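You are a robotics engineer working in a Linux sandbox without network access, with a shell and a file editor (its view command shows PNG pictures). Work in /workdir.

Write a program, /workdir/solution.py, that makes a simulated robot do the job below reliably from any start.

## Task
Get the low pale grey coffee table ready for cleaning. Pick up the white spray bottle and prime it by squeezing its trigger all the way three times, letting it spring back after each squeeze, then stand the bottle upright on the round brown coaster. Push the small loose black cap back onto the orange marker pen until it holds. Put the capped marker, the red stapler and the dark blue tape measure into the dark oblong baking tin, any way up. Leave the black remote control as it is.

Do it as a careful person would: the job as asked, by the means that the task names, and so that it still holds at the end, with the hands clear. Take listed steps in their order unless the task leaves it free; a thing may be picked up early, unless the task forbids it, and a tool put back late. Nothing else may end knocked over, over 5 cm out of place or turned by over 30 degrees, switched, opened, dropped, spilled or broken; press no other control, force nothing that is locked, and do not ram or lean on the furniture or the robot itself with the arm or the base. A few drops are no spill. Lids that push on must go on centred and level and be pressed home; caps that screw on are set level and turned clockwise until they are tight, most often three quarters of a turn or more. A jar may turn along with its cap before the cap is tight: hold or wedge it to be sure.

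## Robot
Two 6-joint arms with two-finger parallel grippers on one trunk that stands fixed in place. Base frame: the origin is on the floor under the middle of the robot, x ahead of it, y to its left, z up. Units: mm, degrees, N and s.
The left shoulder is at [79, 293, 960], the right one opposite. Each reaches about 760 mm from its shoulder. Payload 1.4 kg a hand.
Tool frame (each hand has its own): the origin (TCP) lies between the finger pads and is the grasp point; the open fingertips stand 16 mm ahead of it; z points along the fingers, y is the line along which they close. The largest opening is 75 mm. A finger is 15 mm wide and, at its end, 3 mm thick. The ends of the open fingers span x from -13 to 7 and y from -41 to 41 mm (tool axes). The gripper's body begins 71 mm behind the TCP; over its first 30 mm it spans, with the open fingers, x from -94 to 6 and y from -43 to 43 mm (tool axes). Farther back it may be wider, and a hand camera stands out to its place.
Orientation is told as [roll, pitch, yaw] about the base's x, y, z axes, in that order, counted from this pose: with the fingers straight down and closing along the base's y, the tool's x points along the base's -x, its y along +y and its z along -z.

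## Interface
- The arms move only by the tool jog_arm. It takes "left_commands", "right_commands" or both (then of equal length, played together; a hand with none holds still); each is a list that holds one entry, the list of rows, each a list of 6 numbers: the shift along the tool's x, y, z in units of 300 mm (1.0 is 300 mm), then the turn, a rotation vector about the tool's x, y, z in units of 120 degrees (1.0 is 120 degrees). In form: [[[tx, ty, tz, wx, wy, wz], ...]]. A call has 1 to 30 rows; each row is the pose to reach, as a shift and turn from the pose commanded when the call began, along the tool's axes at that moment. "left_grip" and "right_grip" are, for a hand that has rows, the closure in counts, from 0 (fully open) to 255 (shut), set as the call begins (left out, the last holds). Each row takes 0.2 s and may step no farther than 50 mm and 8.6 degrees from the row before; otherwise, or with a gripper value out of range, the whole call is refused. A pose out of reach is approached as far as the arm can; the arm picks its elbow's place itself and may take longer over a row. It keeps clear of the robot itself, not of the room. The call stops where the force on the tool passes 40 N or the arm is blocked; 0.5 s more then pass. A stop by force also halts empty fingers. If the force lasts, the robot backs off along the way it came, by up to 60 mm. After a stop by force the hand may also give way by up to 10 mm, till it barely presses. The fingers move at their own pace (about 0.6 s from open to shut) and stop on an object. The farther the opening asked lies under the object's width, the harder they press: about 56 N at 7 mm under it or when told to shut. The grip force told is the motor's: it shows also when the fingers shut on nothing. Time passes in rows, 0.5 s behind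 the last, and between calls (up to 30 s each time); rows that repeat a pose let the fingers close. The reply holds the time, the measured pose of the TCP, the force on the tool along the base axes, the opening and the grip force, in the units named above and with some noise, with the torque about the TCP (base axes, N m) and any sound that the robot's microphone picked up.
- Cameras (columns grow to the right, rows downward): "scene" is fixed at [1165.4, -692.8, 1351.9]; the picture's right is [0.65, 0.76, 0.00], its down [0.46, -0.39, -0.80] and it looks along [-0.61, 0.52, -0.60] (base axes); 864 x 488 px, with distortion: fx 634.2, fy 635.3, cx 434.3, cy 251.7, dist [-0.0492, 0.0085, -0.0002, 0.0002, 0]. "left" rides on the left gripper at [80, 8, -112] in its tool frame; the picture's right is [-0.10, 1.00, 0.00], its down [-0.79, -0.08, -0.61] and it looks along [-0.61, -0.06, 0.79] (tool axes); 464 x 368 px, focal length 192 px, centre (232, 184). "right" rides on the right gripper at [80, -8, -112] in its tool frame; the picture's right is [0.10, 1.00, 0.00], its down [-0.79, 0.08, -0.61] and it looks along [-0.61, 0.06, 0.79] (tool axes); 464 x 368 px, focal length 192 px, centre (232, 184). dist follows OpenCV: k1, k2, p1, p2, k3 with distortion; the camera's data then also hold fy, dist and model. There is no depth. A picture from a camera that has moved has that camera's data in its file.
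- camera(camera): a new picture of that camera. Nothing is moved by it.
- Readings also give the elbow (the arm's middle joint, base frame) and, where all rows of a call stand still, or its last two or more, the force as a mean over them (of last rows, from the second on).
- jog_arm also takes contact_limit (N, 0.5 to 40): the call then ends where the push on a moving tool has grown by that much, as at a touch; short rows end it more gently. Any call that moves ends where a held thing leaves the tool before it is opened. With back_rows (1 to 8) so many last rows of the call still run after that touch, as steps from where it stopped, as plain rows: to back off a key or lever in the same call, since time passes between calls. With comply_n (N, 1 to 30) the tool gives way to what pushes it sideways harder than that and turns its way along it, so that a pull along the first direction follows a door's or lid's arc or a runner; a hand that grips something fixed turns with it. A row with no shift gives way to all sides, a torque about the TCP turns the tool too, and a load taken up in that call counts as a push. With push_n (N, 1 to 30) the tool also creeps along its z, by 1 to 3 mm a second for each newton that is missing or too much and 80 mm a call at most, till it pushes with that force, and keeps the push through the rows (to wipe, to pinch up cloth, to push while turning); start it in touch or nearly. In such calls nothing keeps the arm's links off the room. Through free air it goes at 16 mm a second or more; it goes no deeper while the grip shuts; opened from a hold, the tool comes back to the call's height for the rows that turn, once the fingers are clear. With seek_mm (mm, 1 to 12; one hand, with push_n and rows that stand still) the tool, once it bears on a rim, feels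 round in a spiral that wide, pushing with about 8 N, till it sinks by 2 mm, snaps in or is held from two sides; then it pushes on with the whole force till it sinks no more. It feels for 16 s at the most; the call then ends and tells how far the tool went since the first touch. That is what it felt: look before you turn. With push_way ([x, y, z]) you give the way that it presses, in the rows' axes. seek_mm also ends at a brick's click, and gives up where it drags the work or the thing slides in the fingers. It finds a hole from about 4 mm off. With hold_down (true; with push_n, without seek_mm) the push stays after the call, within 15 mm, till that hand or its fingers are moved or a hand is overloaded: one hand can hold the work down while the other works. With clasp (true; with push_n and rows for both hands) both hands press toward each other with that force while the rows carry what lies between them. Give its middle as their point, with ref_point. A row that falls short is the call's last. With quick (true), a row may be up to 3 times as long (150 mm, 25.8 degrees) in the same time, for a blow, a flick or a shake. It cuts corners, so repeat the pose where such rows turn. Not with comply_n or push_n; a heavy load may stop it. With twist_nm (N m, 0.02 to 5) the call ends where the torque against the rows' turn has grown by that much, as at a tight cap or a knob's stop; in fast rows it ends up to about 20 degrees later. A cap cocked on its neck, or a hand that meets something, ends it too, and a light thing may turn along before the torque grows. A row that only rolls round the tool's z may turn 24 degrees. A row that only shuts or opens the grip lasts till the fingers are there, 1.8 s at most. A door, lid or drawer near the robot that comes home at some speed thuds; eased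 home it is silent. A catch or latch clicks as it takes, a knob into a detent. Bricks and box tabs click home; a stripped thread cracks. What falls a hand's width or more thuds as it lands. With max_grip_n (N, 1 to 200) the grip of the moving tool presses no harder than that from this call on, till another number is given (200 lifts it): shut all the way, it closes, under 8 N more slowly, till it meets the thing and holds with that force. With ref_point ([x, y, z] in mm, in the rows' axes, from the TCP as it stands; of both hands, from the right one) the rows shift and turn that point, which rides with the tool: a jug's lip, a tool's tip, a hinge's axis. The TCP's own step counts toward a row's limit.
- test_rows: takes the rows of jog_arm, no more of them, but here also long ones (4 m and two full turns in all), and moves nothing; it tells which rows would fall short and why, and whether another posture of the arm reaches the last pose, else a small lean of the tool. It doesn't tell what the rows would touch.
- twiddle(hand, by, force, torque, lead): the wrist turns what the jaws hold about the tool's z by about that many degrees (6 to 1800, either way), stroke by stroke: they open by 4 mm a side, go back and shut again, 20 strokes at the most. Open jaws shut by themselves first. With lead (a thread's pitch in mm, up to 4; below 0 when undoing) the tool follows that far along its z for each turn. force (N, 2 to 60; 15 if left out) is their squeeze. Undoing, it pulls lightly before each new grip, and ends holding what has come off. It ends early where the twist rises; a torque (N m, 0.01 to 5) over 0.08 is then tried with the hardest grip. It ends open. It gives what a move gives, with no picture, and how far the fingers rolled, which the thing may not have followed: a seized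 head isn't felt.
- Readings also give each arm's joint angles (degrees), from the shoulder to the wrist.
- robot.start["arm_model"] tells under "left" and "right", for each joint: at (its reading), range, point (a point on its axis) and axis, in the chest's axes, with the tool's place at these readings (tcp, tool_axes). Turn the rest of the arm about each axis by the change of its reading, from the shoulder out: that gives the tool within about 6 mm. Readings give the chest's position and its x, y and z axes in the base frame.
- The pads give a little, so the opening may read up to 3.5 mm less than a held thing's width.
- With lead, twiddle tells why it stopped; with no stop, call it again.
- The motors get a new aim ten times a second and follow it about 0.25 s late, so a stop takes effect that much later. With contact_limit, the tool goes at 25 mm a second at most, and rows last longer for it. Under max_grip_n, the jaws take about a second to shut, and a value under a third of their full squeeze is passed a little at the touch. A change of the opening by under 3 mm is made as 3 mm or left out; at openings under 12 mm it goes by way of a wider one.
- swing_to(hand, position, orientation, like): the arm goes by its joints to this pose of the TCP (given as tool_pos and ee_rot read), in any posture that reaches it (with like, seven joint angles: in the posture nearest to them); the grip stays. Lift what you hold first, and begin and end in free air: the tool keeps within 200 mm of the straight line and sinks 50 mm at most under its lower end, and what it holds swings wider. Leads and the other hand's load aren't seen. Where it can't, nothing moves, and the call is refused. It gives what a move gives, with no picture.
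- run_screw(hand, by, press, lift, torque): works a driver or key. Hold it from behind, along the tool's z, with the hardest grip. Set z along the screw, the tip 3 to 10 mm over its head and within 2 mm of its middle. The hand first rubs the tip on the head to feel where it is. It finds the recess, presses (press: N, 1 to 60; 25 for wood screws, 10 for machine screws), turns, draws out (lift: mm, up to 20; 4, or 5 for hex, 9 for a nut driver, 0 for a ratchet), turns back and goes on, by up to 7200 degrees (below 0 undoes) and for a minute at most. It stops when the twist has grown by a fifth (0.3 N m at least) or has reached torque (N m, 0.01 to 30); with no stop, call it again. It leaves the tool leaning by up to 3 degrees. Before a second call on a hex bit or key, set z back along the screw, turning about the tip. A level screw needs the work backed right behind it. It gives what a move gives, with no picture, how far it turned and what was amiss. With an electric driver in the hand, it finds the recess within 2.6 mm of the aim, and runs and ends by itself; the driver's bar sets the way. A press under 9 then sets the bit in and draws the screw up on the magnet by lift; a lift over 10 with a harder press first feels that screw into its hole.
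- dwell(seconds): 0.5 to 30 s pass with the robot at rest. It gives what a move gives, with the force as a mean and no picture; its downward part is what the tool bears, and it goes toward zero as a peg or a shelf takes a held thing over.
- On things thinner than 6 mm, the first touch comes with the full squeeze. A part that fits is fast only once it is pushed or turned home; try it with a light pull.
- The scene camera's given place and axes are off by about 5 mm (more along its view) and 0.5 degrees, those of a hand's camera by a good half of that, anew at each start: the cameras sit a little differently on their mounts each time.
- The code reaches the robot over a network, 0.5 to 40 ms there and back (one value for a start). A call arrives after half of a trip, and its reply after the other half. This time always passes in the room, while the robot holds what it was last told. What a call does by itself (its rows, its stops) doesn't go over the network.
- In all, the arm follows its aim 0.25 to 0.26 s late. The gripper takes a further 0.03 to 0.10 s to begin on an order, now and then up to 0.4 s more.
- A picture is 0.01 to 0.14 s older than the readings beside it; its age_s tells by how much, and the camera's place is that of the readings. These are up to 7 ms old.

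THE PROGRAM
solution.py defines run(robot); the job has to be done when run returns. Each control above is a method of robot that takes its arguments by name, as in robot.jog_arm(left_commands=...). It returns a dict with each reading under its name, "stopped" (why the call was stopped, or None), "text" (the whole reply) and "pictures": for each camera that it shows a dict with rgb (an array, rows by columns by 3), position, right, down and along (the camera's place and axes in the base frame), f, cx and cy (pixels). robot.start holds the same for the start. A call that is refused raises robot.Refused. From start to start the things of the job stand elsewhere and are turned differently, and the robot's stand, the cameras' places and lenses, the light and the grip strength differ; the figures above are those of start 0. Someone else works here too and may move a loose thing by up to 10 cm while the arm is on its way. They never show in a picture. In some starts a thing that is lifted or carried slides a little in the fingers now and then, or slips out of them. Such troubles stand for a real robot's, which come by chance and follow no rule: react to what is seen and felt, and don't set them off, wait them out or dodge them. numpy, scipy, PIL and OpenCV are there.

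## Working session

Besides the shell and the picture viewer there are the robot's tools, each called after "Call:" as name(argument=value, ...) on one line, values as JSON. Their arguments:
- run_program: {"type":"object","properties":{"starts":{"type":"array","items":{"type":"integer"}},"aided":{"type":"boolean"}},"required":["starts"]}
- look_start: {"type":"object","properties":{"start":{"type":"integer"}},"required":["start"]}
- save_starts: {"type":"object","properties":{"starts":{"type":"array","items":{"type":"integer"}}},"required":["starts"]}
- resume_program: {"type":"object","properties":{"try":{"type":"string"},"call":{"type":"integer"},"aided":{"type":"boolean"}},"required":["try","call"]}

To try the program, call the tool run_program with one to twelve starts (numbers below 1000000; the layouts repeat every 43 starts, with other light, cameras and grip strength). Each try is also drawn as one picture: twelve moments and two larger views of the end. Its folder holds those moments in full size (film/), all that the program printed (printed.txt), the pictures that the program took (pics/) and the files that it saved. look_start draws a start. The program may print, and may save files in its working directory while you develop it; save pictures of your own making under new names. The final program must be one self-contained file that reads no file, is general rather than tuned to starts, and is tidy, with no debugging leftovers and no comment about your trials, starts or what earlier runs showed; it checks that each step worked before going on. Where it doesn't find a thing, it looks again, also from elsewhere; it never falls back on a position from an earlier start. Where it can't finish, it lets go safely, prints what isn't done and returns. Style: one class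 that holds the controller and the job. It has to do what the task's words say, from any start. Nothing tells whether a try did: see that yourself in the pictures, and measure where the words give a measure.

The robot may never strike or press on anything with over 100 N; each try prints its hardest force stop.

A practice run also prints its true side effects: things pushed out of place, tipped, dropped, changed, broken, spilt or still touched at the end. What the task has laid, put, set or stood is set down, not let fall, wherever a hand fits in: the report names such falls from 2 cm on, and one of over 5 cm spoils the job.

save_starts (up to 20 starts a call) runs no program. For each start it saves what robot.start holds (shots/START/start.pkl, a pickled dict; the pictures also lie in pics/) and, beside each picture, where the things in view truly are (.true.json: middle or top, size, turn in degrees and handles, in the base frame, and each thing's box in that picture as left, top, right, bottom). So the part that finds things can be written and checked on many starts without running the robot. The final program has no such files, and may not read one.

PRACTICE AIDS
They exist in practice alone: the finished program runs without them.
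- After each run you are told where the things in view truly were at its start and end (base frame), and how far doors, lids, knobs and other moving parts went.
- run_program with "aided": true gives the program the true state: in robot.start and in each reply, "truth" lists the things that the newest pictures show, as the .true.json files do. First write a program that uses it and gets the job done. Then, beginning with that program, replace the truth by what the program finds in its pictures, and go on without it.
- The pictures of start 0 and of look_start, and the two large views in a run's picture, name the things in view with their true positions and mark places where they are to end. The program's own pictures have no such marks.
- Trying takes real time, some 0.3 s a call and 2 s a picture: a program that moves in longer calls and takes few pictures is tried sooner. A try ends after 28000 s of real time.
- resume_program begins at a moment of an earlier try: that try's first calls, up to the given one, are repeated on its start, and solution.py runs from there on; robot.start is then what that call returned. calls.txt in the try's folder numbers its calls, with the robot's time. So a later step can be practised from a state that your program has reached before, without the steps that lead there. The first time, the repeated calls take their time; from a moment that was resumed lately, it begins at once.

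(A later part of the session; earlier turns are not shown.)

```bash
cd /workdir && ls && wc -l src/* && cat build.py && cat src/a_*.py src/b_*.py
```

```text
__pycache__
anchor.py
batch.py
build.py
calib0.py
colstat.py
crop.py
dev.py
devtools.py
ed.py
errfit.py
errmodel.py
fing.py
fing2.py
fric.py
grip0.py
grip1.py
hooks.py
kin0.py
lg.sh
lib0.py
look1.py
mont.py
off.py
ovs.py
perpic.py
pics
rect.py
runs
sfm.py
shapefit.py
shapes0.py
sheet.py
shots
solution.py
src
start0
stiff0.py
t_dbg.py
t_dbg2.py
t_scene.py
tab.py
tab2.py
v
x1.py
x2.py
x3.py
  110 src/a_geometry.py
   78 src/b_arm.py
  158 src/c_shapes.py
   76 src/cc_grips.py
  259 src/d_vision.py
  218 src/e_belief.py
  261 src/f_motion.py
  186 src/g_handling.py
   67 src/h_bottle.py
   37 src/j_tin.py
   23 src/k_job.py
 1473 total
import sys,glob,re
src=''.join(open(f).read() for f in sorted(glob.glob('/workdir/src/*.py')))
if len(sys.argv)>1 and sys.argv[1]=='final':
    out=''.join(l for l in src.splitlines(True) if '#DEV' not in l).rstrip()+'\n'
else:
    out=src+'\n\n'+open('/workdir/devtools.py').read()+open('/workdir/hooks.py').read()+'install()\n'+(open(sys.argv[1]).read() if len(sys.argv)>1 else '')
open('/workdir/solution.py','w').write(out);compile(out,'solution.py','exec');print(len(out.splitlines()),'lines')
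import functools
import itertools
from collections import namedtuple
from types import SimpleNamespace

import cv2
import numpy as np
from scipy.ndimage import maximum_filter
from scipy.spatial import ConvexHull
from scipy.spatial.transform import Rotation

# Lengths are in mm, angles in degrees. A pose is a 4 x 4 matrix; a twist is a
# small motion in a pose's own axes: rotation vector first, then shift.

X, Y, Z = np.eye(3)
RAD = np.pi / 180


def unit(v):
    return v / np.linalg.norm(v, axis=-1, keepdims=True)


def skew(v):
    return np.array([[0, -v[2], v[1]], [v[2], 0, -v[0]], [-v[1], v[0], 0.0]])


def shift(x=0.0, y=0.0, z=0.0):
    pose = np.eye(4)
    pose[:3, 3] = x, y, z
    return pose


def turn(axis, angle):
    """The pose turned by an angle about a unit axis."""
    k, pose = skew(axis), np.eye(4)
    pose[:3, :3] += np.sin(angle * RAD) * k + (1 - np.cos(angle * RAD)) * k @ k
    return pose


def spun(pose, angle):
    """A pose turned on the spot about the vertical."""
    return shift(*pose[:3, 3]) @ turn(Z, angle) @ shift(*-pose[:3, 3]) @ pose


def from_twist(twist):
    angle = np.linalg.norm(twist[:3])
    return shift(*twist[3:]) @ turn(np.array(twist[:3]) / (angle or 1), angle)


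def to_twist(pose):
    return np.r_[Rotation.from_matrix(pose[:3, :3]).as_rotvec() / RAD, pose[:3, 3]]


def inverse(pose):
    back = np.eye(4)
    back[:3, :3] = pose[:3, :3].T
    back[:3, 3] = -pose[:3, 3] @ pose[:3, :3]
    return back


def carry(pose, points):
    return np.asarray(points) @ pose[:3, :3].T + pose[:3, 3]


def apart(a, b):
    """The distance and the angle between two poses."""
    cosine = (np.sum(a[:3, :3] * b[:3, :3]) - 1) / 2
    return np.linalg.norm(a[:3, 3] - b[:3, 3]), np.arccos(np.clip(cosine, -1, 1)) / RAD


def between(a, b, step):
    """The poses on the straight way from a to b, a step (mm) or less apart, a left out."""
    twist = to_twist(inverse(a) @ b)
    count = int(max(np.linalg.norm(twist[3:]), 5.5 * np.linalg.norm(twist[:3])) / step) + 1
    return [a @ from_twist(twist * (i + 1) / count) for i in range(count)]


def paced(poses, pace):
    """A path of poses cut into steps of the given length, shorter at both ends."""
    run = np.cumsum([0] + [max(distance, 5.5 * angle) + 1e-6
                           for distance, angle in map(apart, poses, poses[1:])])
    speeds = np.arange(np.ceil(run[-1] / pace) + 1)
    speeds = np.minimum(np.minimum(speeds, speeds[::-1]) + 0.5, 1)
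    marks = np.interp(speeds.cumsum() * run[-1] / speeds.sum(), run, np.arange(len(run)))
    firsts = np.minimum(marks.astype(int), len(poses) - 2)
    return [poses[i] @ from_twist(to_twist(inverse(poses[i]) @ poses[i + 1]) * (mark - i))
            for i, mark in zip(firsts, marks)]


def lever(frame, body):
    """Maps a twist of a frame to the twist of a body that rides on it."""
    seen = inverse(body) @ frame
    matrix = np.zeros((6, 6))
    matrix[:3, :3] = matrix[3:, 3:] = seen[:3, :3]
    matrix[3:, :3] = skew(seen[:3, 3]) @ seen[:3, :3] * RAD
    return matrix


def heading(v):
    return np.arctan2(v[1], v[0]) / RAD


def wrap(angle):
    return (angle + 180) % 360 - 180


def ramp(value, zero, one):
    return np.clip((value - zero) / (one - zero), 0, 1)


# The arms. Joints: base yaw, shoulder, elbow and wrist pitch, wrist yaw, roll.

SIDE = {"left": 1, "right": -1}
OTHER = {"left": "right", "right": "left"}
LINKS = [((0, 0, 0), 2), ((20, 0, 0), 1), ((0, 0, 264), 1),
         ((-60, 0, 245), 1), ((0, 0, 74), 0), ((0, 0, 0), 2)]
WRIST_TO_TCP = np.array([44, 0, 166.3])
LOWEST = np.array([-110, -84, 16, -85, -83, -115])
HIGHEST = np.array([110, 118, 165, 85, 83, 115])
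FRICTION = np.array([0.15, 0.65, 0.25, 0.2, 0.3, 0.25])
STIFFNESS = np.array([80, 80, 80, 10, 10, 10]) * 1000 * RAD  # N mm a degree
MOST_SAG = np.array([1, 4, 4, 12, 8, 3])
FINGERS_DOWN = turn(Y, 180)


def arm_base(hand):
    return np.array([60, 300 * SIDE[hand], 960.0])


def link_poses(hand, joints):
    """The poses of the six links, and last of the tool."""
    poses = [shift(*arm_base(hand))]
    for (offset, axis), angle in zip(LINKS, joints):
        step = turn((X, Y, Z)[axis], angle)
        step[:3, 3] = offset
        poses.append(poses[-1] @ step)
    return poses[1:] + [poses[-1] @ shift(*WRIST_TO_TCP)]


def tool_at(hand, joints):
    return link_poses(hand, joints)[-1]


def joints_for(hand, tool):
    """The elbow-up joint angles for one or many tool poses; NaN where it is too far."""
    x, y, z = (tool[..., :3, 3] - tool[..., :3, :3] @ WRIST_TO_TCP - arm_base(hand)).T
    yaw = np.arctan2(y, x)
    ahead = np.cos(yaw) * tool[..., 0, :3].T + np.sin(yaw) * tool[..., 1, :3].T
    aside = np.cos(yaw) * tool[..., 1, :3].T - np.sin(yaw) * tool[..., 0, :3].T
    pitch = np.arctan2(ahead[2], tool[..., 2, 2])
    out, up = np.hypot(x, y) - 20 - 74 * np.sin(pitch), z - 74 * np.cos(pitch)
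    upper, fore = 264, np.hypot(60, 245)
    cosine = (out**2 + up**2 - upper**2 - fore**2) / (2 * upper * fore)
    bend = np.arccos(np.where(abs(cosine) > 1, np.nan, cosine))
    shoulder = np.arctan2(out, up) - np.arctan2(fore * np.sin(bend), upper + fore * cosine)
    elbow = bend + np.arctan2(60, 245)
    return wrap(np.array([yaw, shoulder, elbow, pitch - shoulder - elbow,
                          np.arcsin(np.clip(-aside[2], -1, 1)),
                          np.arctan2(aside[0], aside[1])]).T / RAD)


def yielding(links, point, force):
    """How many degrees the soft joints give under a force at a point."""
    return np.array([np.cross(point - link[:3, 3], force) @ link[:3, axis]
                     for link, (_, axis) in zip(links, LINKS)]) / STIFFNESS


def aimed(point, yaw, tilt, roll=0):
    """A tool pose whose fingers are raised by a tilt from straight down toward a yaw."""
    return shift(*point) @ turn(Z, yaw) @ turn(Y, 180 - tilt) @ turn(Z, roll)


def parked(hand):
    """The joints of an arm that waits, high up and out at its side."""
    return np.array([30 * SIDE[hand], 20, 115, 25, 0, 0])


def travel(a, b):
    """Roughly how far the hand goes between two sets of joint angles."""
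    return np.linalg.norm((a - b) * [7, 8, 6, 4, 3, 1.5])


def strain(joints):
    """How awkward postures are: 0 while no joint is near its end, infinite at an end."""
    spare = np.minimum(joints - LOWEST, HIGHEST - joints)
    return np.where(spare > 2, ramp(spare, 20, 0) ** 2, np.inf).sum(axis=-1)
```

```bash
cd /workdir && cat src/c_*.py src/cc_*.py
```

```text
# Shapes are lists of convex parts. A standing thing has its origin under its
# middle; the pen and the cap have theirs in the middle, with z toward the tip.

Part = namedtuple("Part", "colour points planes centre radius")


def solid(colour, *point_sets):
    points = np.vstack(point_sets)
    hull = ConvexHull(points)
    centre = (points.min(axis=0) + points.max(axis=0)) / 2
    return Part(colour, points[hull.vertices], np.unique(hull.equations.round(3), axis=0),
                centre, np.linalg.norm(points - centre, axis=1).max())


def ring(z, long, wide=None, corner=None, x=0):
    """A level circle, or a rectangle with round corners, by its half sizes."""
    wide = wide or long
    corner = corner or wide
    angles = np.arange(7.5, 360, 15) * RAD
    cos, sin = np.cos(angles), np.sin(angles)
    return np.c_[x + np.sign(cos) * (long - corner) + corner * cos,
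                 np.sign(sin) * (wide - corner) + corner * sin, z + 0 * cos]


def slab(half, *profile):
    """A profile in the x-z plane, drawn out to both sides."""
    return np.array([(x, y, z) for x, z in profile for y in (-half, half)], float)


def box(xs, ys, zs):
    return np.array(list(itertools.product(xs, ys, zs)), float)


def placed(pose, shape):
    """A shape carried to a pose."""
    back = inverse(pose)
    return [Part(part.colour, carry(pose, part.points), part.planes @ back,
                 carry(pose, part.centre), part.radius) for part in shape]


def gap(these, those, most=60.0):
    """A lower bound of the distance between two shapes, negative where they overlap."""
    if not those:
        return most
    rough = np.linalg.norm(np.array([a.centre for a in these])[:, None]
                           - [b.centre for b in those], axis=2)
    rough -= np.add.outer([a.radius for a in these], [b.radius for b in those])
    for i, j in zip(*np.nonzero(rough < most)):
        a, b = these[i], those[j]
        here = ((a.points @ b.planes[:, :3].T).min(axis=0) + b.planes[:, 3]).max()
        if here < most:
            there = ((b.points @ a.planes[:, :3].T).min(axis=0) + a.planes[:, 3]).max()
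            most = min(most, max(here, there, rough[i, j]))
    return most


TABLE = 452
SHAPES = {
    "tin": [solid("dark", ring(0, 104.6, 44.7, 6), ring(67.5, 119.1, 58.6, 12)),
            solid("dark", ring(67.5, 125, 65.2, 17.6), ring(69.5, 125, 65.2, 17.6))],
    "coaster": [solid("brown", ring(0, 48), ring(6, 48))],
    "bottle": [
        solid("teal", ring(208.7, 16.1, x=2), ring(226, 16.1, x=2)),
        solid("teal", ring(226, 10.3, x=2), ring(239, 10.3, x=2)),
        solid("teal", box((-55.5, -44.1), (-7.4, 7.4), (252.3, 266.9))),
        solid("teal", slab(6.4, (-37.7, 247), (-30.5, 245), (-44.1, 220.9), (-38.2, 220.9))),
        solid("teal", slab(6.4, (-44.1, 220.9), (-38.2, 220.9), (-41.4, 201.3), (-37.1, 201.3))),
        solid(None, slab(12.5, (-43, 249), (-43, 270), (24, 268), (34, 260), (38, 246),
                         (16, 238), (-10, 240))),
        solid(None, slab(12.5, (16, 238), (38, 246), (42, 232), (37, 226))),
        solid(None, ring(178, 13, x=2), ring(207, 13, x=2)),
        solid(None, ring(0, 54, 29, x=2), ring(100, 54, 29, x=2), ring(130, 41, 25, x=2),
              ring(178, 14, x=2))],
    "stapler": [
        solid("dark", ring(0, 74.3, 18.5, 11.9), ring(6.6, 74.3, 18.5, 11.9)),
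        solid("red", slab(15.7, (-70.6, 46.1), (-70.2, 51), (69.4, 27.2), (69.5, 36.4)),
              slab(17.8, (-39.4, 44.2), (-39.2, 52.8), (21.1, 35.8), (19.7, 46.2)),
              slab(11.1, (-66.1, 56.4), (-30, 59), (10, 55.3), (45.4, 47.4), (65.1, 39.2))),
        solid(None, box((36, 66), (-14, 14), (8, 28))),
        solid(None, slab(9, (-70, 32), (-70, 45), (36, 20), (36, 32)))],
    "pen": [solid("orange", ring(-61.9, 6.8), ring(41.6, 6.8)),
            solid("orange", ring(41.6, 4.85), ring(53.1, 4.85)),
            solid(None, ring(53.1, 1.8), ring(62, 1.5))],
    "tape": [solid("dark", slab(15, (-27.3, 0.6), (-35.7, 9.6), (-36.1, 32.3), (-31.1, 50.3),
                                (-18.1, 62.4), (0, 67.2), (16.6, 63.6), (28.3, 53),
                                (33.9, 30.6), (35.5, 1.3)))],
    "remote": [solid("dark", ring(1, 22.5, 85, 5), ring(17, 22.5, 85, 5))],
    "cap": [solid("dark", ring(-15.5, 7), ring(15.5, 7))],
}
CAP_HOME = shift(z=57.1)
SHAPES["marker"] = [SHAPES["pen"][0], placed(CAP_HOME, SHAPES["cap"])[0]._replace(colour=None)]
TIN_WALLS = ([solid(None, side * box((-105, 105), (43, 45), (0,)),
                    side * box((-125, 125), (57.5, 65.2), (69.5,)))
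              for side in ([1, 1, 1], [1, -1, 1])]
             + [solid(None, side * box((103, 105), (-45, 45), (0,)),
                      side * box((118, 125), (-65, 65), (69.5,)))
                for side in ([1, 1, 1], [-1, 1, 1])])
# The tin's foot fades into its shadow, so only the edge of its mouth is fitted.
EDGES = {"tin": [solid("dark", ring(69, 119, 59, 12), ring(69.5, 119, 59, 12))]}
WEIGHTS = {"bottle": 3.5, "stapler": 2, "tape": 1.2}  # N
MAIN_PART = {"stapler": 1}
ROUGHNESS = {"tin": 1.2, "tape": 1.0, "stapler": 0.8, "remote": 0.7, "pen": 0.25, "cap": 0.25,
             "marker": 0.25}

# The ways a thing can rest on the table, the usual one first.

UPRIGHT = shift(z=TABLE)
RESTS = {name: [UPRIGHT] for name in SHAPES}
RESTS["pen"] = RESTS["marker"] = [shift(z=TABLE + 6.8) @ turn(Y, 90)]
RESTS["cap"] = [shift(z=TABLE + 15.5), shift(z=TABLE + 7) @ turn(Y, 90)]
for _name, _half in (("bottle", 29), ("stapler", 18), ("tape", 16)):
    RESTS[_name] += [shift(z=TABLE + _half) @ turn(X, angle) for angle in (90, -90)]


def way_of_resting(name, pose):
    return int(np.argmax([rest[2, :3] @ pose[2, :3] for rest in RESTS[name]]))


def settled(name, pose):
    """The resting pose nearest to a pose."""
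    if name in ("pen", "cap", "marker"):
        pose = pose @ turn(Z, heading(-pose[2, :2]))
    rest = RESTS[name][way_of_resting(name, pose)]
    spin = pose[:3, :3] @ rest[:3, :3].T
    yaw = heading([spin[0, 0] + spin[1, 1], spin[1, 0] - spin[0, 1]])
    return shift(*pose[:2, 3]) @ turn(Z, yaw) @ rest


# The robot: parts in the axes of the link that carries them; 6 is the tool.

TRUNK = [solid(None, box((-90, 150), (-440, 440), (830, 915))),
         solid(None, box((-90, 90), (-90, 90), (0, 830)))]
ARM = {1: [solid(None, box((-42, 42), (-50, 50), (30, 305)))],
       2: [solid(None, box((-95, 0), (-42, 42), (0, 60)), box((-92, -28), (-38, 38), (275,)))],
       3: [solid(None, box((-90, 32), (-36, 36), (20, 106)))],
       6: [solid(None, ring(-190, 31, x=-44), ring(-101, 31, x=-44)),
           solid(None, box((-94, 6), (-43, 43), (-101, -63))),
           solid(None, box((-14, 80), (-14, 14), (-130, -116))),
           solid(None, slab(22, (72, -117), (88, -104), (107, -127), (92, -141)))]}
FINGER_LEVELS = [(16, -7, 7, 3), (-10, -25, 7.5, 7), (-38, -46, 8, 15.5), (-53, -72, 8, 21),
                 (-71, -94, 8, 24)]
FINGER_RINGS = [box((back, front), (0, thick), (z,)) for z, back, front, thick in FINGER_LEVELS]
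FINGER = [solid("dark", *FINGER_RINGS[:2]), solid(None, *FINGER_RINGS[1:3]),
          solid(None, *FINGER_RINGS[2:])]
MIRROR = np.diag([1.0, -1, 1, 1])


def fingers(opening):
    return (placed(shift(y=opening / 2), FINGER)
            + placed(shift(y=-opening / 2) @ MIRROR, FINGER))


def arm_shape(links, opening):
    """The parts of an arm: those behind the wrist first, the fingers last."""
    return ([part for link, parts in ARM.items() for part in placed(links[link], parts)]
            + placed(links[6], fingers(opening)))


# A grip has a tool's pose in a thing's axes, as it holds and as it comes in. If
# it comes in askew, the closing fingers turn the thing. For each way that a thing
# rests: where the pads go (x, y, height), the hand's headings, the width, a cost.

Grip = namedtuple("Grip", "pose entry width opening cost")
ALONG, ROUND = (0, 180), range(0, 360, 15)
PADS = {
    ("bottle", 0): [((x, 0, 254 - x / 7), ALONG, 25, abs(x) / 30) for x in (-14, 0, 14)],
    ("stapler", 0): [((x, 0, 44 - x / 7), ALONG, 35.5, abs(x) / 40) for x in (-25, 0, 25)],
    ("tape", 0): [((x, 0, z), ALONG, 31, abs(x) / 25 + (z - 44) / 15)
                  for x, z in ((0, 44), (-14, 44), (14, 44), (0, 55))],
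    ("pen", 0): [((x, 0, 7), ALONG, 13.6, abs(x) / 100) for x in (-46, -20, 10)],
    ("marker", 0): [((x, 0, 7), ALONG, 13.6, abs(x) / 100) for x in (-40, -20, 0, 20)],
    ("cap", 0): [((0, 0, 25), ROUND, 14, 0)],
}
YAWS = np.array([turn(Z, yaw) for yaw in range(0, 360, 10)])
TILTS = (-30, -20, -10, 0, 10, 20, 30, 40, 48, 56, 62, 68)
# The ways to come in: how far askew, the spare opening, how far the fingers stay short.
ENTRIES = [(0, 28, 0), (0, 18, 0), (0, 11, 0), (0, 24, 9)]
ASKEW = {"bottle": (18, 36), "stapler": (15, 30, 45), "tape": (15,), "pen": (20,), "marker": (20,)}


def lowest(shape):
    return min(part.points[:, 2].min() for part in shape)


def hand_shape(pose, opening):
    return placed(pose, ARM[6] + fingers(opening))


@functools.cache
def grips(name, rest):
    """The grips on a thing that rests in a given way."""
    resting, found = RESTS[name][rest], []
    thing = placed(resting, SHAPES[name])
    entries = ENTRIES + [(side * angle, 18 + angle, 0) for angle in ASKEW.get(name, ()) for side in (1, -1)]
    for (x, y, height), yaws, width, cost in PADS.get((name, rest), []):
        for yaw, tilt, (askew, spare, short) in itertools.product(yaws, TILTS, entries):
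            pose = aimed((x, y, TABLE + height), yaw, tilt) @ shift(z=-short)
            pose[2, 3] += max(0, TABLE + 1.5 - lowest(placed(pose, FINGER)))
            entry, opening = spun(pose, askew), min(width + spare, 75)
            hands = [hand_shape(entry @ shift(z=-back), opening) for back in (0, 25)]
            hands.append(hand_shape(pose, width + 8))
            if (lowest(hands[0][:4]) > TABLE + 6 and (height > 20 or not short)
                    and all(gap(hand, thing, 2) > 1.5 for hand in hands)):
                found.append(Grip(inverse(resting) @ pose, inverse(resting) @ entry, width, opening,
                                  cost + (tilt / 60) ** 2 + max(0, 28 - spare) / 14
                                  + abs(askew) / 10 + short / 4))
    return found


# The hand that works the trigger comes from either side, with its camera up.

PINCHES = [aimed((-13, 0, 208), yaw, tilt, 180) @ shift(z=-4) for yaw in (90, -90) for tilt in (75, 88)]
SQUEEZED = 50

# Where the things go in the tin (x, y, yaw), so that all three have room.

SLOTS = {"marker": (-24, -24, 0), "stapler": (-24, 13, 0), "tape": (78, 0, 90)}


@functools.cache
def berths(name, corner):
    """The costs and poses of a thing in the tin's axes, for one mirror image of the slots."""
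    x, y, yaw = SLOTS[name]
    found = []
    for flip, lean, dip, nudge in itertools.product(
            (0, 180), (0, 10, -10, 20, -20), (0, 7, -7), (0, 7, -7)):
        pose = turn(Z, yaw + flip) @ turn(X, lean) @ turn(Y, dip) @ RESTS[name][0]
        points = np.vstack([part.points for part in placed(pose, SHAPES[name])])
        low, high = points.min(axis=0), points.max(axis=0)
        place = np.multiply((x, y + nudge), corner) - (low + high)[:2] / 2
        found.append((abs(lean) / 15 + abs(dip) / 7 + abs(nudge) / 20, shift(*place, 2 - low[2]) @ pose))
    return tuple(map(np.array, zip(*found)))
```

```bash
cd /workdir && cat src/d_*.py src/e_*.py
```

```text
# Pictures: the outlines of the shapes are laid on colour maps and fitted to edges.

COLOURS = ["red", "orange", "teal", "blue", "brown", "dark"]
Outline = namedtuple("Outline", "points pixels normals colours depths share")
Fit = namedtuple("Fit", "twist weight pull quality shown surprise")


def make_view(camera, picture):
    """A picture freed from distortion, with one map for each colour."""
    focal = np.array([picture["f"], picture.get("fy", picture["f"])])
    centre = np.array([picture["cx"], picture["cy"]]) - 0.5
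    rgb = picture["rgb"].astype(np.float32)
    if "dist" in picture:
        lens = np.array([[focal[0], 0, centre[0]], [0, focal[1], centre[1]], [0, 0, 1]])
        rgb = cv2.undistort(rgb, lens, np.array(picture["dist"], float))
    rgb = cv2.GaussianBlur(rgb, (0, 0), 0.6)
    light = rgb.mean(axis=2)
    logs = np.log(rgb + 8)
    warm, yellow = logs[..., 0] - logs[..., 1], logs[..., 1] - logs[..., 2]
    pale = (abs(warm - 0.06) < 0.15) & (abs(yellow) < 0.12) & (light > 95) & (light < 240)
    if pale.sum() > 500:
        warm, yellow = warm - np.median(warm[pale]), yellow - np.median(yellow[pale])
    hue = yellow / np.maximum(warm, 0.05)
    dim = -np.log(light + 12) / 0.7
    maps = [ramp(warm, 0.12, 0.4) * ramp(hue, 0.3, 0.15),
            ramp(warm, 0.15, 0.42) * ramp(hue, 0.15, 0.3),
            ramp(-warm, 0.2, 0.5) * ramp(-yellow, 0.35, 0.2),
            ramp(-yellow, 0.12, 0.35),
            ramp(warm + yellow, 0.02, 0.2) * ramp(warm, 0.5, 0.35) * 0.6 + 0.6 * dim,
            dim]
    plain = ramp(np.hypot(warm, yellow), 0.2, 0.1) * ramp(light, 60, 90)
    given = shift(*picture["position"])
    given[:3, :3] = Rotation.from_matrix(
        np.c_[picture["right"], picture["down"], picture["along"]]).as_matrix()
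    return SimpleNamespace(camera=camera, given=given, focal=focal, centre=centre, rgb=rgb,
                           maps=np.array(maps, np.float32), pale=plain,
                           size=np.array(light.shape[::-1]))


def project(view, points):
    """The pixels of points given in the camera's axes."""
    return points[..., :2] / np.maximum(points[..., 2:], 1) * view.focal + view.centre


def sample(image, pixels):
    grid = pixels.astype(np.float32)
    return cv2.remap(image, grid[..., 0], grid[..., 1], cv2.INTER_LINEAR,
                     borderMode=cv2.BORDER_REPLICATE)


def ray_span(part, eye, points, margin):
    """Where the rays from the eye (0) through the points (1) enter and leave a widened part."""
    start = part.planes[:, :3] @ eye + part.planes[:, 3] - margin
    rate = (points - eye) @ part.planes[:, :3].T
    cross = -start / np.where(rate == 0, 1e-9, rate)
    return (np.where(rate < 0, cross, -np.inf).max(axis=1),
            np.where(rate >= 0, cross, np.inf).min(axis=1))


def outline(view, shape, seen, count=90):
    """Samples along the visible outlines of a shape's coloured parts."""
    eye, rims = inverse(seen)[:3, 3], []
    for part in shape:
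        points = carry(seen, part.points)
        if part.colour in COLOURS and points[:, 2].min() > 25:
            pixels = project(view, points)
            corners = cv2.convexHull(pixels.astype(np.float32), returnPoints=False)[:, 0]
            corners = np.r_[corners, corners[0]]
            sides = np.diff(pixels[corners], axis=0)
            rims.append((part, corners, sides, np.r_[0, np.linalg.norm(sides, axis=1).cumsum()]))
    step = max(1.5, sum(run[-1] for *_, run in rims) / count)
    found = [(np.zeros((0, 3)), np.zeros((0, 2)), np.zeros(0, int), np.zeros(0))]
    for part, corners, sides, run in rims:
        along = np.arange(step / 2, run[-1], step)
        points = np.array([np.interp(along, run, c) for c in part.points[corners].T]).T
        normals = unit(sides[np.searchsorted(run, along) - 1] @ [[0, -1], [1, 0]])
        free = np.ones(len(along), bool)
        for other in shape:
            if other is not part:
                enter, leave = ray_span(other, eye, points, 0.4 if other.colour else 1.5)
                free &= (enter > leave) | ((enter > 1) & (other.colour != part.colour))
        rim = project(view, carry(seen, part.points[corners])).astype(np.float32)
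        depth = np.clip(0.7 * cv2.contourArea(rim) / run[-1], 1.5, 7)
        found.append((points[free], normals[free],
                      np.full(free.sum(), COLOURS.index(part.colour)), np.full(free.sum(), depth)))
    points, normals, colours, depths = map(np.concatenate, zip(*found))
    share = len(points) * step / max(sum(run[-1] for *_, run in rims), 1)
    return Outline(points, project(view, carry(seen, points)), normals, colours, depths, share)


def look_up(view, maps, layers, pixels):
    x, y = np.moveaxis(np.clip(np.rint(pixels), 0, view.size - 1).astype(int), -1, 0)
    return maps[layers, y, x]


def best_shift(view, rim, clear, radius, most=13):
    """The shift in the picture at which an outline has most contrast, and that contrast."""
    steps = np.linspace(-radius, radius, 2 * int(min(radius / rim.depths.min(), most) + 1) + 1)
    shifts = np.stack(np.meshgrid(steps, steps), axis=-1).reshape(-1, 1, 2)
    pixels, across = rim.pixels + shifts, rim.normals * rim.depths[:, None]
    contrast = (look_up(view, view.maps, rim.colours, pixels - across)
                - look_up(view, view.maps, rim.colours, pixels + across))
    usable = look_up(view, clear[None], 0, pixels)
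    scores = np.where(usable, np.clip(contrast, -0.3, 0.8), 0.15).mean(axis=1)
    scores -= 0.03 * np.linalg.norm(shifts[:, 0], axis=1) / radius
    return shifts[scores.argmax(), 0], scores.max()


def find_edges(view, rim, reach):
    """How far outside each sample its edge lies, and how plain that edge is."""
    steps = np.arange(-reach - 2, reach + 2.1, 0.5)
    lines = rim.pixels[:, None] + steps[:, None] * rim.normals[:, None]
    rgb = sample(view.rgb, lines)
    sharp = np.linalg.norm(rgb[:, 2:] - rgb[:, :-2], axis=2)
    before, here, after = sharp[:, 2:-4], sharp[:, 3:-3], sharp[:, 4:-2]
    colour = np.zeros(lines.shape[:2])
    for layer in np.unique(rim.colours):
        colour[rim.colours == layer] = sample(view.maps[layer], lines[rim.colours == layer])
    plain = ramp(colour[:, :-8] - colour[:, 8:], 0.05, 0.35) * ramp(here, 3, 14)
    steps = steps[4:-4]
    score = plain * np.sqrt(here) * (here >= before) * (here >= after)
    best = np.arange(len(score)), (score / (1 + (steps / reach) ** 2)).argmax(axis=1)
    bend = np.minimum(before[best] - 2 * here[best] + after[best], -1e-6)
    fine = np.clip(0.25 * (before[best] - after[best]) / bend, -0.25, 0.25)
    return steps[best[1]] + fine, plain[best] * (score[best] > 0)


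def pixel_rates(view, rim, seen):
    """How fast each sample moves outward with each part of the thing's twist."""
    points = carry(seen, rim.points)
    flat = rim.normals * view.focal / points[:, 2:]
    rates = np.c_[flat, -(flat * points[:, :2]).sum(axis=1) / points[:, 2]] @ seen[:3, :3]
    return np.c_[np.cross(rim.points, rates) * RAD, rates]


def fit_shape(view, shape, expected, spread, clear, name=None):
    """Fits a shape to a picture, from a pose with the given covariance.

    The picture's own evidence on the twist is returned as an information
    matrix (weight) and vector (pull). None if too little of the thing shows,
    or if it is too small for how roughly its place is known.
    """
    rim = outline(view, shape, expected)
    if len(rim.points) < 12:
        return None
    rates = pixel_rates(view, rim, expected)
    radius = 2 + 2.5 * np.sqrt((rates @ spread * rates).sum(axis=1).max())
    if radius > 14 * rim.depths.max():
        return None
    moved = rim.normals @ best_shift(view, rim, clear, radius)[0]
    twist = spread @ np.linalg.solve(np.eye(6) + rates.T @ rates @ spread / 50, rates.T @ moved / 50)
    shape, roughness = EDGES.get(name, shape), ROUGHNESS.get(name, 0.4)
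    slop = np.diag(np.r_[[0.3] * 3, [roughness] * 3] ** 2)
    for reach in np.maximum(rim.depths.max() * np.array([1.6, 1.2, 0.8, 0.5, 0]), 2).round():
        seen = expected @ from_twist(twist)
        rim = outline(view, shape, seen)
        usable = look_up(view, clear[None], 0, rim.pixels)
        if usable.sum() < 8:
            return None
        shown = usable.mean() * min(rim.share / 0.6, 1) ** 2
        rim = Outline(*(field[usable] for field in rim[:-1]), rim.share)
        offsets, plain = find_edges(view, rim, reach)
        rates = np.c_[pixel_rates(view, rim, seen), np.ones(len(plain))]
        wanted, misses = offsets + rates[:, :6] @ twist, offsets
        scale = 0.5 + roughness * view.focal[0] / seen[2, 3]
        for scale in (max(reach / 2, scale), scale, scale):
            weights = plain / (1 + (misses / scale) ** 2) ** 2 / scale**2
            both = rates.T * weights @ np.c_[rates, wanted]
            # The seventh unknown is how much blur widens the whole outline.
            both = both[:6] - np.outer(both[:6, 6], both[6]) / (both[6, 6] + 1 / 0.25**2)
            both = np.linalg.solve(np.eye(6) + both[:, :6] @ slop, both)
            weight, pull = both[:, :6], both[:, 7]
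            loose = np.linalg.solve(np.eye(6) + weight @ spread, pull)
            twist = spread @ loose
            misses = wanted - rates[:, :6] @ (twist + slop @ loose)
    quality = np.mean(plain * (abs(misses) < 1.3 * scale))
    return Fit(twist, weight, pull, quality, shown, loose @ twist)


def clear_of(view, covers):
    """The pixels outside the parts (in the camera's axes), each widened by its margin."""
    hidden = np.ones(view.size[::-1], np.uint8)
    hidden[3:-3, 3:-3] = 0
    for part, margin in covers:
        front, behind = part.points[part.points[:, 2] > 15], part.points[part.points[:, 2] <= 15]
        if len(front):
            share = (front[:, None, 2:] - 15) / (front[:, None, 2:] - behind[:, 2:])
            cuts = (front[:, None] + share * (behind - front[:, None])).reshape(-1, 3)
            hull = cv2.convexHull(np.rint(project(view, np.vstack([front, cuts]))).astype(np.int32))
            width = 2 * (1.5 + margin * view.focal[0] / max(part.centre[2], 100))
            cv2.fillConvexPoly(hidden, hull, 1)
            cv2.polylines(hidden, [hull], True, 1, int(width))
    return hidden == 0


def blobs(view, eye, part, clear, near, within):
    """The likeliest places (x, y) of a part: blobs of its colour and size, at its height."""
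    cell = 4
    grid = np.stack(np.meshgrid(np.arange(100, 840, cell), np.arange(-720, 720, cell),
                                [part.centre[2]]), axis=-1)[:, :, 0]
    seen = carry(inverse(eye), grid)
    pixels = np.clip(project(view, seen), -10, 2000)
    usable = sample(clear.astype(np.float32), pixels) * (seen[..., 2] > 40).astype(np.float32)
    colour = sample(view.maps[COLOURS.index(part.colour)], pixels)
    pale = sample(view.pale, pixels)
    colour = np.tanh(1.3 * (colour - np.sum(colour * pale * usable) / (np.sum(pale * usable) + 1)))
    size = 0.25 * np.sqrt(np.ptp(part.points[:, :2], axis=0).prod()) / cell
    inner = (cv2.GaussianBlur(colour * usable, (0, 0), size)
             / np.maximum(cv2.GaussianBlur(usable, (0, 0), size), 1e-4))
    inner[(usable < 0.5) | (np.linalg.norm(grid[..., :2] - near, axis=2) > within)] = -np.inf
    peaks = np.argwhere((inner == maximum_filter(inner, int(3 * size) + 5)) & (inner > -np.inf))
    round_it = np.rint(peaks[:, None] + ring(0, 1.15 * part.radius / cell + 1)[:, :2]).astype(int)
    round_it = tuple(np.moveaxis(np.clip(round_it, 0, np.array(inner.shape) - 1), -1, 0))
    share = usable[round_it] / (usable[round_it].sum(axis=1, keepdims=True) + 4)
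    scores = (np.clip(inner[tuple(peaks.T)][:, None] - colour[round_it], -0.5, 1) * share).sum(axis=1)
    if part.centre[2] < TABLE + 100:
        scores *= ramp((pale[round_it] * share).sum(axis=1), 0.15, 0.6)
    return [grid[(*peaks[i],)][:2] for i in np.argsort(-scores) if scores[i] > 0.04]


def on_table(pose, slide, spin):
    """The covariance of a thing that may slide and spin on the table."""
    rates = lever(shift(*pose[:3, 3]), pose)
    return rates * np.array([0.2, 0.2, spin, slide, slide, 0.3]) ** 2 @ rates.T


def search(view, eye, name, rests, clear, near, within):
    """How well (0 to 1) and where a thing that rests in one of the given ways fits a picture."""
    shape, back, guesses = SHAPES[name], inverse(eye), []
    for rest in rests:
        main = placed(rest, [shape[MAIN_PART.get(name, 0)]])[0]
        stands_round = name in ("cap", "coaster") and abs(rest[2, 2]) > 0.9
        for place in blobs(view, eye, main, clear, near, within)[:16 if stands_round else 3]:
            for yaw in range(0, 1 if stands_round else 360, 15):
                pose = shift(*place) @ turn(Z, yaw) @ shift(*-main.centre[:2]) @ rest
                rim = outline(view, shape, back @ pose, 40)
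                if len(rim.points) >= 12:
                    rates = pixel_rates(view, rim, back @ pose)
                    radius = 2 + 0.3 * np.ptp(rim.pixels, axis=0).max() / (1 + (name == "bottle"))
                    moved, contrast = best_shift(view, rim, clear, radius, 5)
                    spread = on_table(pose, 100, 0.1)
                    twist = spread @ np.linalg.solve(np.eye(6) + rates.T @ rates @ spread,
                                                     rates.T @ rim.normals @ moved)
                    guesses.append((contrast, pose @ from_twist(twist)))
    found = [(0, None)]
    for _, pose in sorted(guesses, key=lambda guess: -guess[0])[:8]:
        spread = on_table(pose, 6, 8) + np.diag([1, 1, 1, 4, 4, 4])
        fit = fit_shape(view, shape, back @ pose, spread, clear, name)
        if fit and fit.shown > 0.5:
            pose = pose @ from_twist(fit.twist)
            rim = outline(view, shape, back @ pose)
            contrast = best_shift(view, rim, clear, 0.3)[1]
            inside = rim.pixels.mean(axis=0) + np.multiply.outer(
                np.arange(0, 1, 0.1), rim.pixels - rim.pixels.mean(axis=0))
            if name != "tape" or (look_up(view, view.maps, COLOURS.index("blue"), inside) > 0.4).mean() > 0.015:
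                found.append((0.5 * fit.quality + 0.65 * contrast, settled(name, pose)))
    return max(found, key=lambda entry: entry[0])


PLAIN_THINGS = ("bottle", "stapler", "pen", "coaster", "tin")
FAINT_THINGS = ("tape", "remote", "cap")
SURE_ENOUGH = {"cap": 0.82, "tin": 0.68}
SURVEY = [(330, 350, 0, 0, 0), (440, 280, -10, 12, 0), (400, 150, -50, 8, -40),
          (310, 130, -30, -5, 30)]
CHEST = shift(z=960)
MIDDLE = np.array([360, 0])
STAND_OFF, RELEASE = 75, 14
ATTEMPTS = 5
SLIDING = np.array([1, 5, 1.5, 3, 0.4, 3])
SLACK = 0.25
DOUBTS = {"trunk": [0.5, 1.2, 2.2, 10, 10, 6], ("scene", "mount"): [0.5, 0.5, 0.5, 5, 5, 9]}
for _hand in SIDE:
    DOUBTS[_hand, "offset"] = [2.5] * 6
    DOUBTS[_hand, "slack"] = [SLACK] * 6
    DOUBTS[_hand, "mount"] = [0.25, 0.25, 0.25, 3, 3, 5]


def tool_reading(reply, hand):
    pose = shift(*reply[hand + "_tool_pos"])
    pose[:3, :3] = Rotation.from_euler("xyz", reply[hand + "_ee_rot"], degrees=True).as_matrix()
    return pose @ FINGERS_DOWN


def joint_reading(reply, hand):
    angles, sign = reply[hand + "_joint angles"], -SIDE[hand]
    return np.array([sign * angles[0], angles[1], angles[3], angles[4],
                     sign * (angles[5] - 90), sign * angles[6]])


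def cheapest(options, judge, most, enough=12):
    """The cheapest of the options (cost, details), once a judge has added to their costs.

    The judge sees so many at the most, and none after enough of them passed.
    With none to be judged they count as they are. The cost is infinite if none will do.
    """
    options = sorted(options, key=lambda option: option[0])
    best = options[0] if options and not most else (np.inf, None, None)
    for cost, *details in options[:most]:
        if cost + 0.05 >= best[0] or not enough:
            break
        cost += judge(*details)
        enough -= cost < np.inf
        best = min(best, (cost, *details), key=lambda option: option[0])
    return best


class Job:
    """The controller of the two arms, and the job that it does with them."""

    def __init__(self, robot):
        self.robot = robot
        self.reply = robot.start
        self.slot = {key: slice(6 * i, 6 * i + 6) for i, key in enumerate([*DOUBTS, *SHAPES])}
        self.prior = np.diag(np.r_[np.ravel(list(DOUBTS.values())), np.zeros(6 * len(SHAPES))] ** 2)
        self.error, self.spread = np.zeros(len(self.prior)), self.prior.copy()
        self.things, self.packed, self.field = {}, {}, None
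        self.squeezes, self.corner = 0, None
        self.random = np.random.default_rng(0)
        self.mounts = {}
        for camera, picture in robot.start["pictures"].items():
            carrier = tool_reading(robot.start, camera) if camera in SIDE else np.eye(4)
            self.mounts[camera] = inverse(carrier) @ make_view(camera, picture).given
        self.arms = {hand: SimpleNamespace(
            command=tool_reading(robot.start, hand), adrift=True, way=np.zeros(6),
            sag=np.zeros(6), held=None, width=0) for hand in SIDE}

    # Where everything is. One Kalman filter holds the errors of the robot's
    # readings and the places of the things, on the table or in a hand.

    def joints(self, hand):
        return joint_reading(self.reply, hand)

    def opening(self, hand):
        return self.reply[hand + "_width"]

    def trunk(self):
        return CHEST @ from_twist(self.error[self.slot["trunk"]]) @ inverse(CHEST)

    def bias(self, hand):
        return self.error[self.slot[hand, "offset"]] + self.error[self.slot[hand, "slack"]]

    def links(self, hand, joints=None):
        """Where the links and the tool truly are at given joint readings."""
        joints = self.joints(hand) if joints is None else joints
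        return self.trunk() @ np.array(link_poses(hand, joints + self.bias(hand)))

    def tool(self, hand):
        """The true pose of a hand; for anything else, the frame of the room."""
        return self.links(hand)[6] if hand in SIDE else np.eye(4)

    def eye(self, camera):
        twist = self.error[self.slot[camera, "mount"]]
        return self.tool(camera) @ self.mounts[camera] @ from_twist(twist)

    def pose(self, name):
        return self.tool(self.things[name].holder) @ self.things[name].pose

    def rates(self, hand, body):
        """How a body that rides on a hand moves with each unknown."""
        rates = np.zeros((6, len(self.error)))
        if hand in SIDE:
            joints = np.array([lever(link, body)[:, axis]
                               for link, (_, axis) in zip(self.links(hand), LINKS)]).T
            rates[:, self.slot[hand, "offset"]] = rates[:, self.slot[hand, "slack"]] = joints
            rates[:, self.slot["trunk"]] = lever(CHEST, body)
        return rates

    def note(self, reply):
        """Takes in new readings. The farther an arm went, the less its old slack tells."""
        for hand in SIDE:
            went = abs(joint_reading(reply, hand) - self.joints(hand)).sum()
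            keep, slot = np.exp(-went / 80) * (1 - 0.08 * ramp(went, 0.3, 2)), self.slot[hand, "slack"]
            self.error[slot] *= keep
            self.spread[slot] *= keep
            self.spread[:, slot] *= keep
            self.spread[slot, slot] += (1 - keep**2) * SLACK**2 * np.eye(6)
        self.reply = reply

    def register(self, name, pose, spread, holder=None):
        """Starts afresh with a thing's pose, in the room or in a hand."""
        slot = self.slot[name]
        self.spread[slot] = self.spread[:, slot] = 0
        self.spread[slot, slot] = spread
        handled = holder is not None or (name in self.things and self.things[name].handled)
        self.things[name] = SimpleNamespace(pose=pose, holder=holder, sightings=0, handled=handled,
                                            lost=False)

    def correct(self, rates, weight, pull):
        gain = self.spread @ rates.T @ np.linalg.inv(
            np.eye(len(pull)) + weight @ rates @ self.spread @ rates.T)
        self.error += gain @ pull
        self.spread -= gain @ weight @ rates @ self.spread
        self.spread = (self.spread + self.spread.T) / 2
        for name, thing in self.things.items():
            thing.pose = thing.pose @ from_twist(self.error[self.slot[name]])
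            self.error[self.slot[name]] = 0

    def clear_view(self, view, name):
        """The pixels where nothing else that is known gets in the way of a thing."""
        back, covers = inverse(self.eye(view.camera)), []
        for hand in SIDE:
            parts = arm_shape(back @ self.links(hand), self.opening(hand))
            if hand != view.camera:
                covers += [(part, 10) for part in parts[:-6]] + [(part, 3) for part in parts[-6:]]
            else:
                covers += [(part, 0.7) for part in [parts[4], *parts[-6:]]]
        covers.append((placed(back, TRUNK)[0], 10))
        depth = (back @ self.pose(name))[2, 3] if name in self.things else np.inf
        by_colour = SHAPES[name][MAIN_PART.get(name, 0)].colour not in ("dark", "brown")
        for other in self.things.keys() - {name}:
            for part in placed(back @ self.pose(other), SHAPES[other]):
                if part.centre[2] < depth or not (by_colour or other == "pen"):
                    covers.append((part, 1.5))
        clear = clear_of(view, covers)
        if view.camera in SIDE:
            clear[290:] = False
        return clear

    def match(self, view, name):
        """Fits a known thing to a picture: True if it is there, False if it is
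        plainly not, None if the picture doesn't tell."""
        thing, pose, eye = self.things[name], self.pose(name), self.eye(view.camera)
        rates = self.rates(thing.holder, pose) - self.rates(view.camera, pose)
        rates[:, self.slot[name]] += np.eye(6)
        rates[:, self.slot[view.camera, "mount"]] -= lever(eye, pose)
        fit = fit_shape(view, SHAPES[name], inverse(eye) @ pose, rates @ self.spread @ rates.T,
                        self.clear_view(view, name), name)
        LOG('match', view.camera, name, fit and (round(fit.quality,2), round(fit.shown,2), round(fit.surprise,1)))  #DEV
        if not fit or fit.shown < 0.3:
            return None
        if fit.quality > 0.8 - 0.25 * fit.shown and fit.surprise < 20:
            self.correct(rates, fit.weight, fit.pull)
            thing.sightings, thing.lost = thing.sightings + 1, False
            return True
        return False if fit.shown > 0.6 and (fit.quality < 0.45 or fit.surprise > 20) else None

    def match_fingers(self, view):
        """Learns from a hand's own fingers how its camera sits."""
        eye, tool = self.eye(view.camera), self.tool(view.camera)
        rates = np.zeros((6, len(self.error)))
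        rates[:, self.slot[view.camera, "mount"]] = -lever(eye, tool)
        fit = fit_shape(view, fingers(self.opening(view.camera)), inverse(eye) @ tool,
                        rates @ self.spread @ rates.T, clear_of(view, []))
        LOG('match', view.camera, 'fingers', fit and (round(fit.quality,2), round(fit.shown,2), round(fit.surprise,1)))  #DEV
        if fit and fit.quality > 0.85 and fit.surprise < 20:
            self.correct(rates, fit.weight, fit.pull)

    def seek(self, view, name, within):
        """Searches a picture for a thing on the table, round where it last was."""
        known = self.things.get(name)
        rests = RESTS[name] if known and known.handled else RESTS[name][:1]
        near, within = (self.pose(name)[:2, 3], within) if known else (0, np.inf)
        score, pose = search(view, self.eye(view.camera), name, rests, self.clear_view(view, name),
                      near, within)
        LOG('seek', view.camera, name, round(score,2), None if pose is None else (pose[:3,3].round(), round(heading(pose[:2,0]+pose[:2,2]))))  #DEV
        self.score = score  #DEV
        if score < SURE_ENOUGH.get(name, 0.72):
            return False
        self.register(name, pose, on_table(pose, 12, 6))
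        self.match(view, name)
        return True

    def study(self, view):
        """Updates every thing in a picture and returns the names of those seen."""
        verdicts = dict.fromkeys(self.things)
        for _ in range(2):
            for name in SHAPES:
                if name in verdicts and not verdicts[name]:
                    verdicts[name] = self.match(view, name)
            if not any(verdicts.values()):
                break
        for name, verdict in verdicts.items():
            if verdict is False and not self.things[name].holder:
                self.things[name].lost = True
                verdicts[name] = self.seek(view, name, 180)
        return {name for name, verdict in verdicts.items() if verdict}
```

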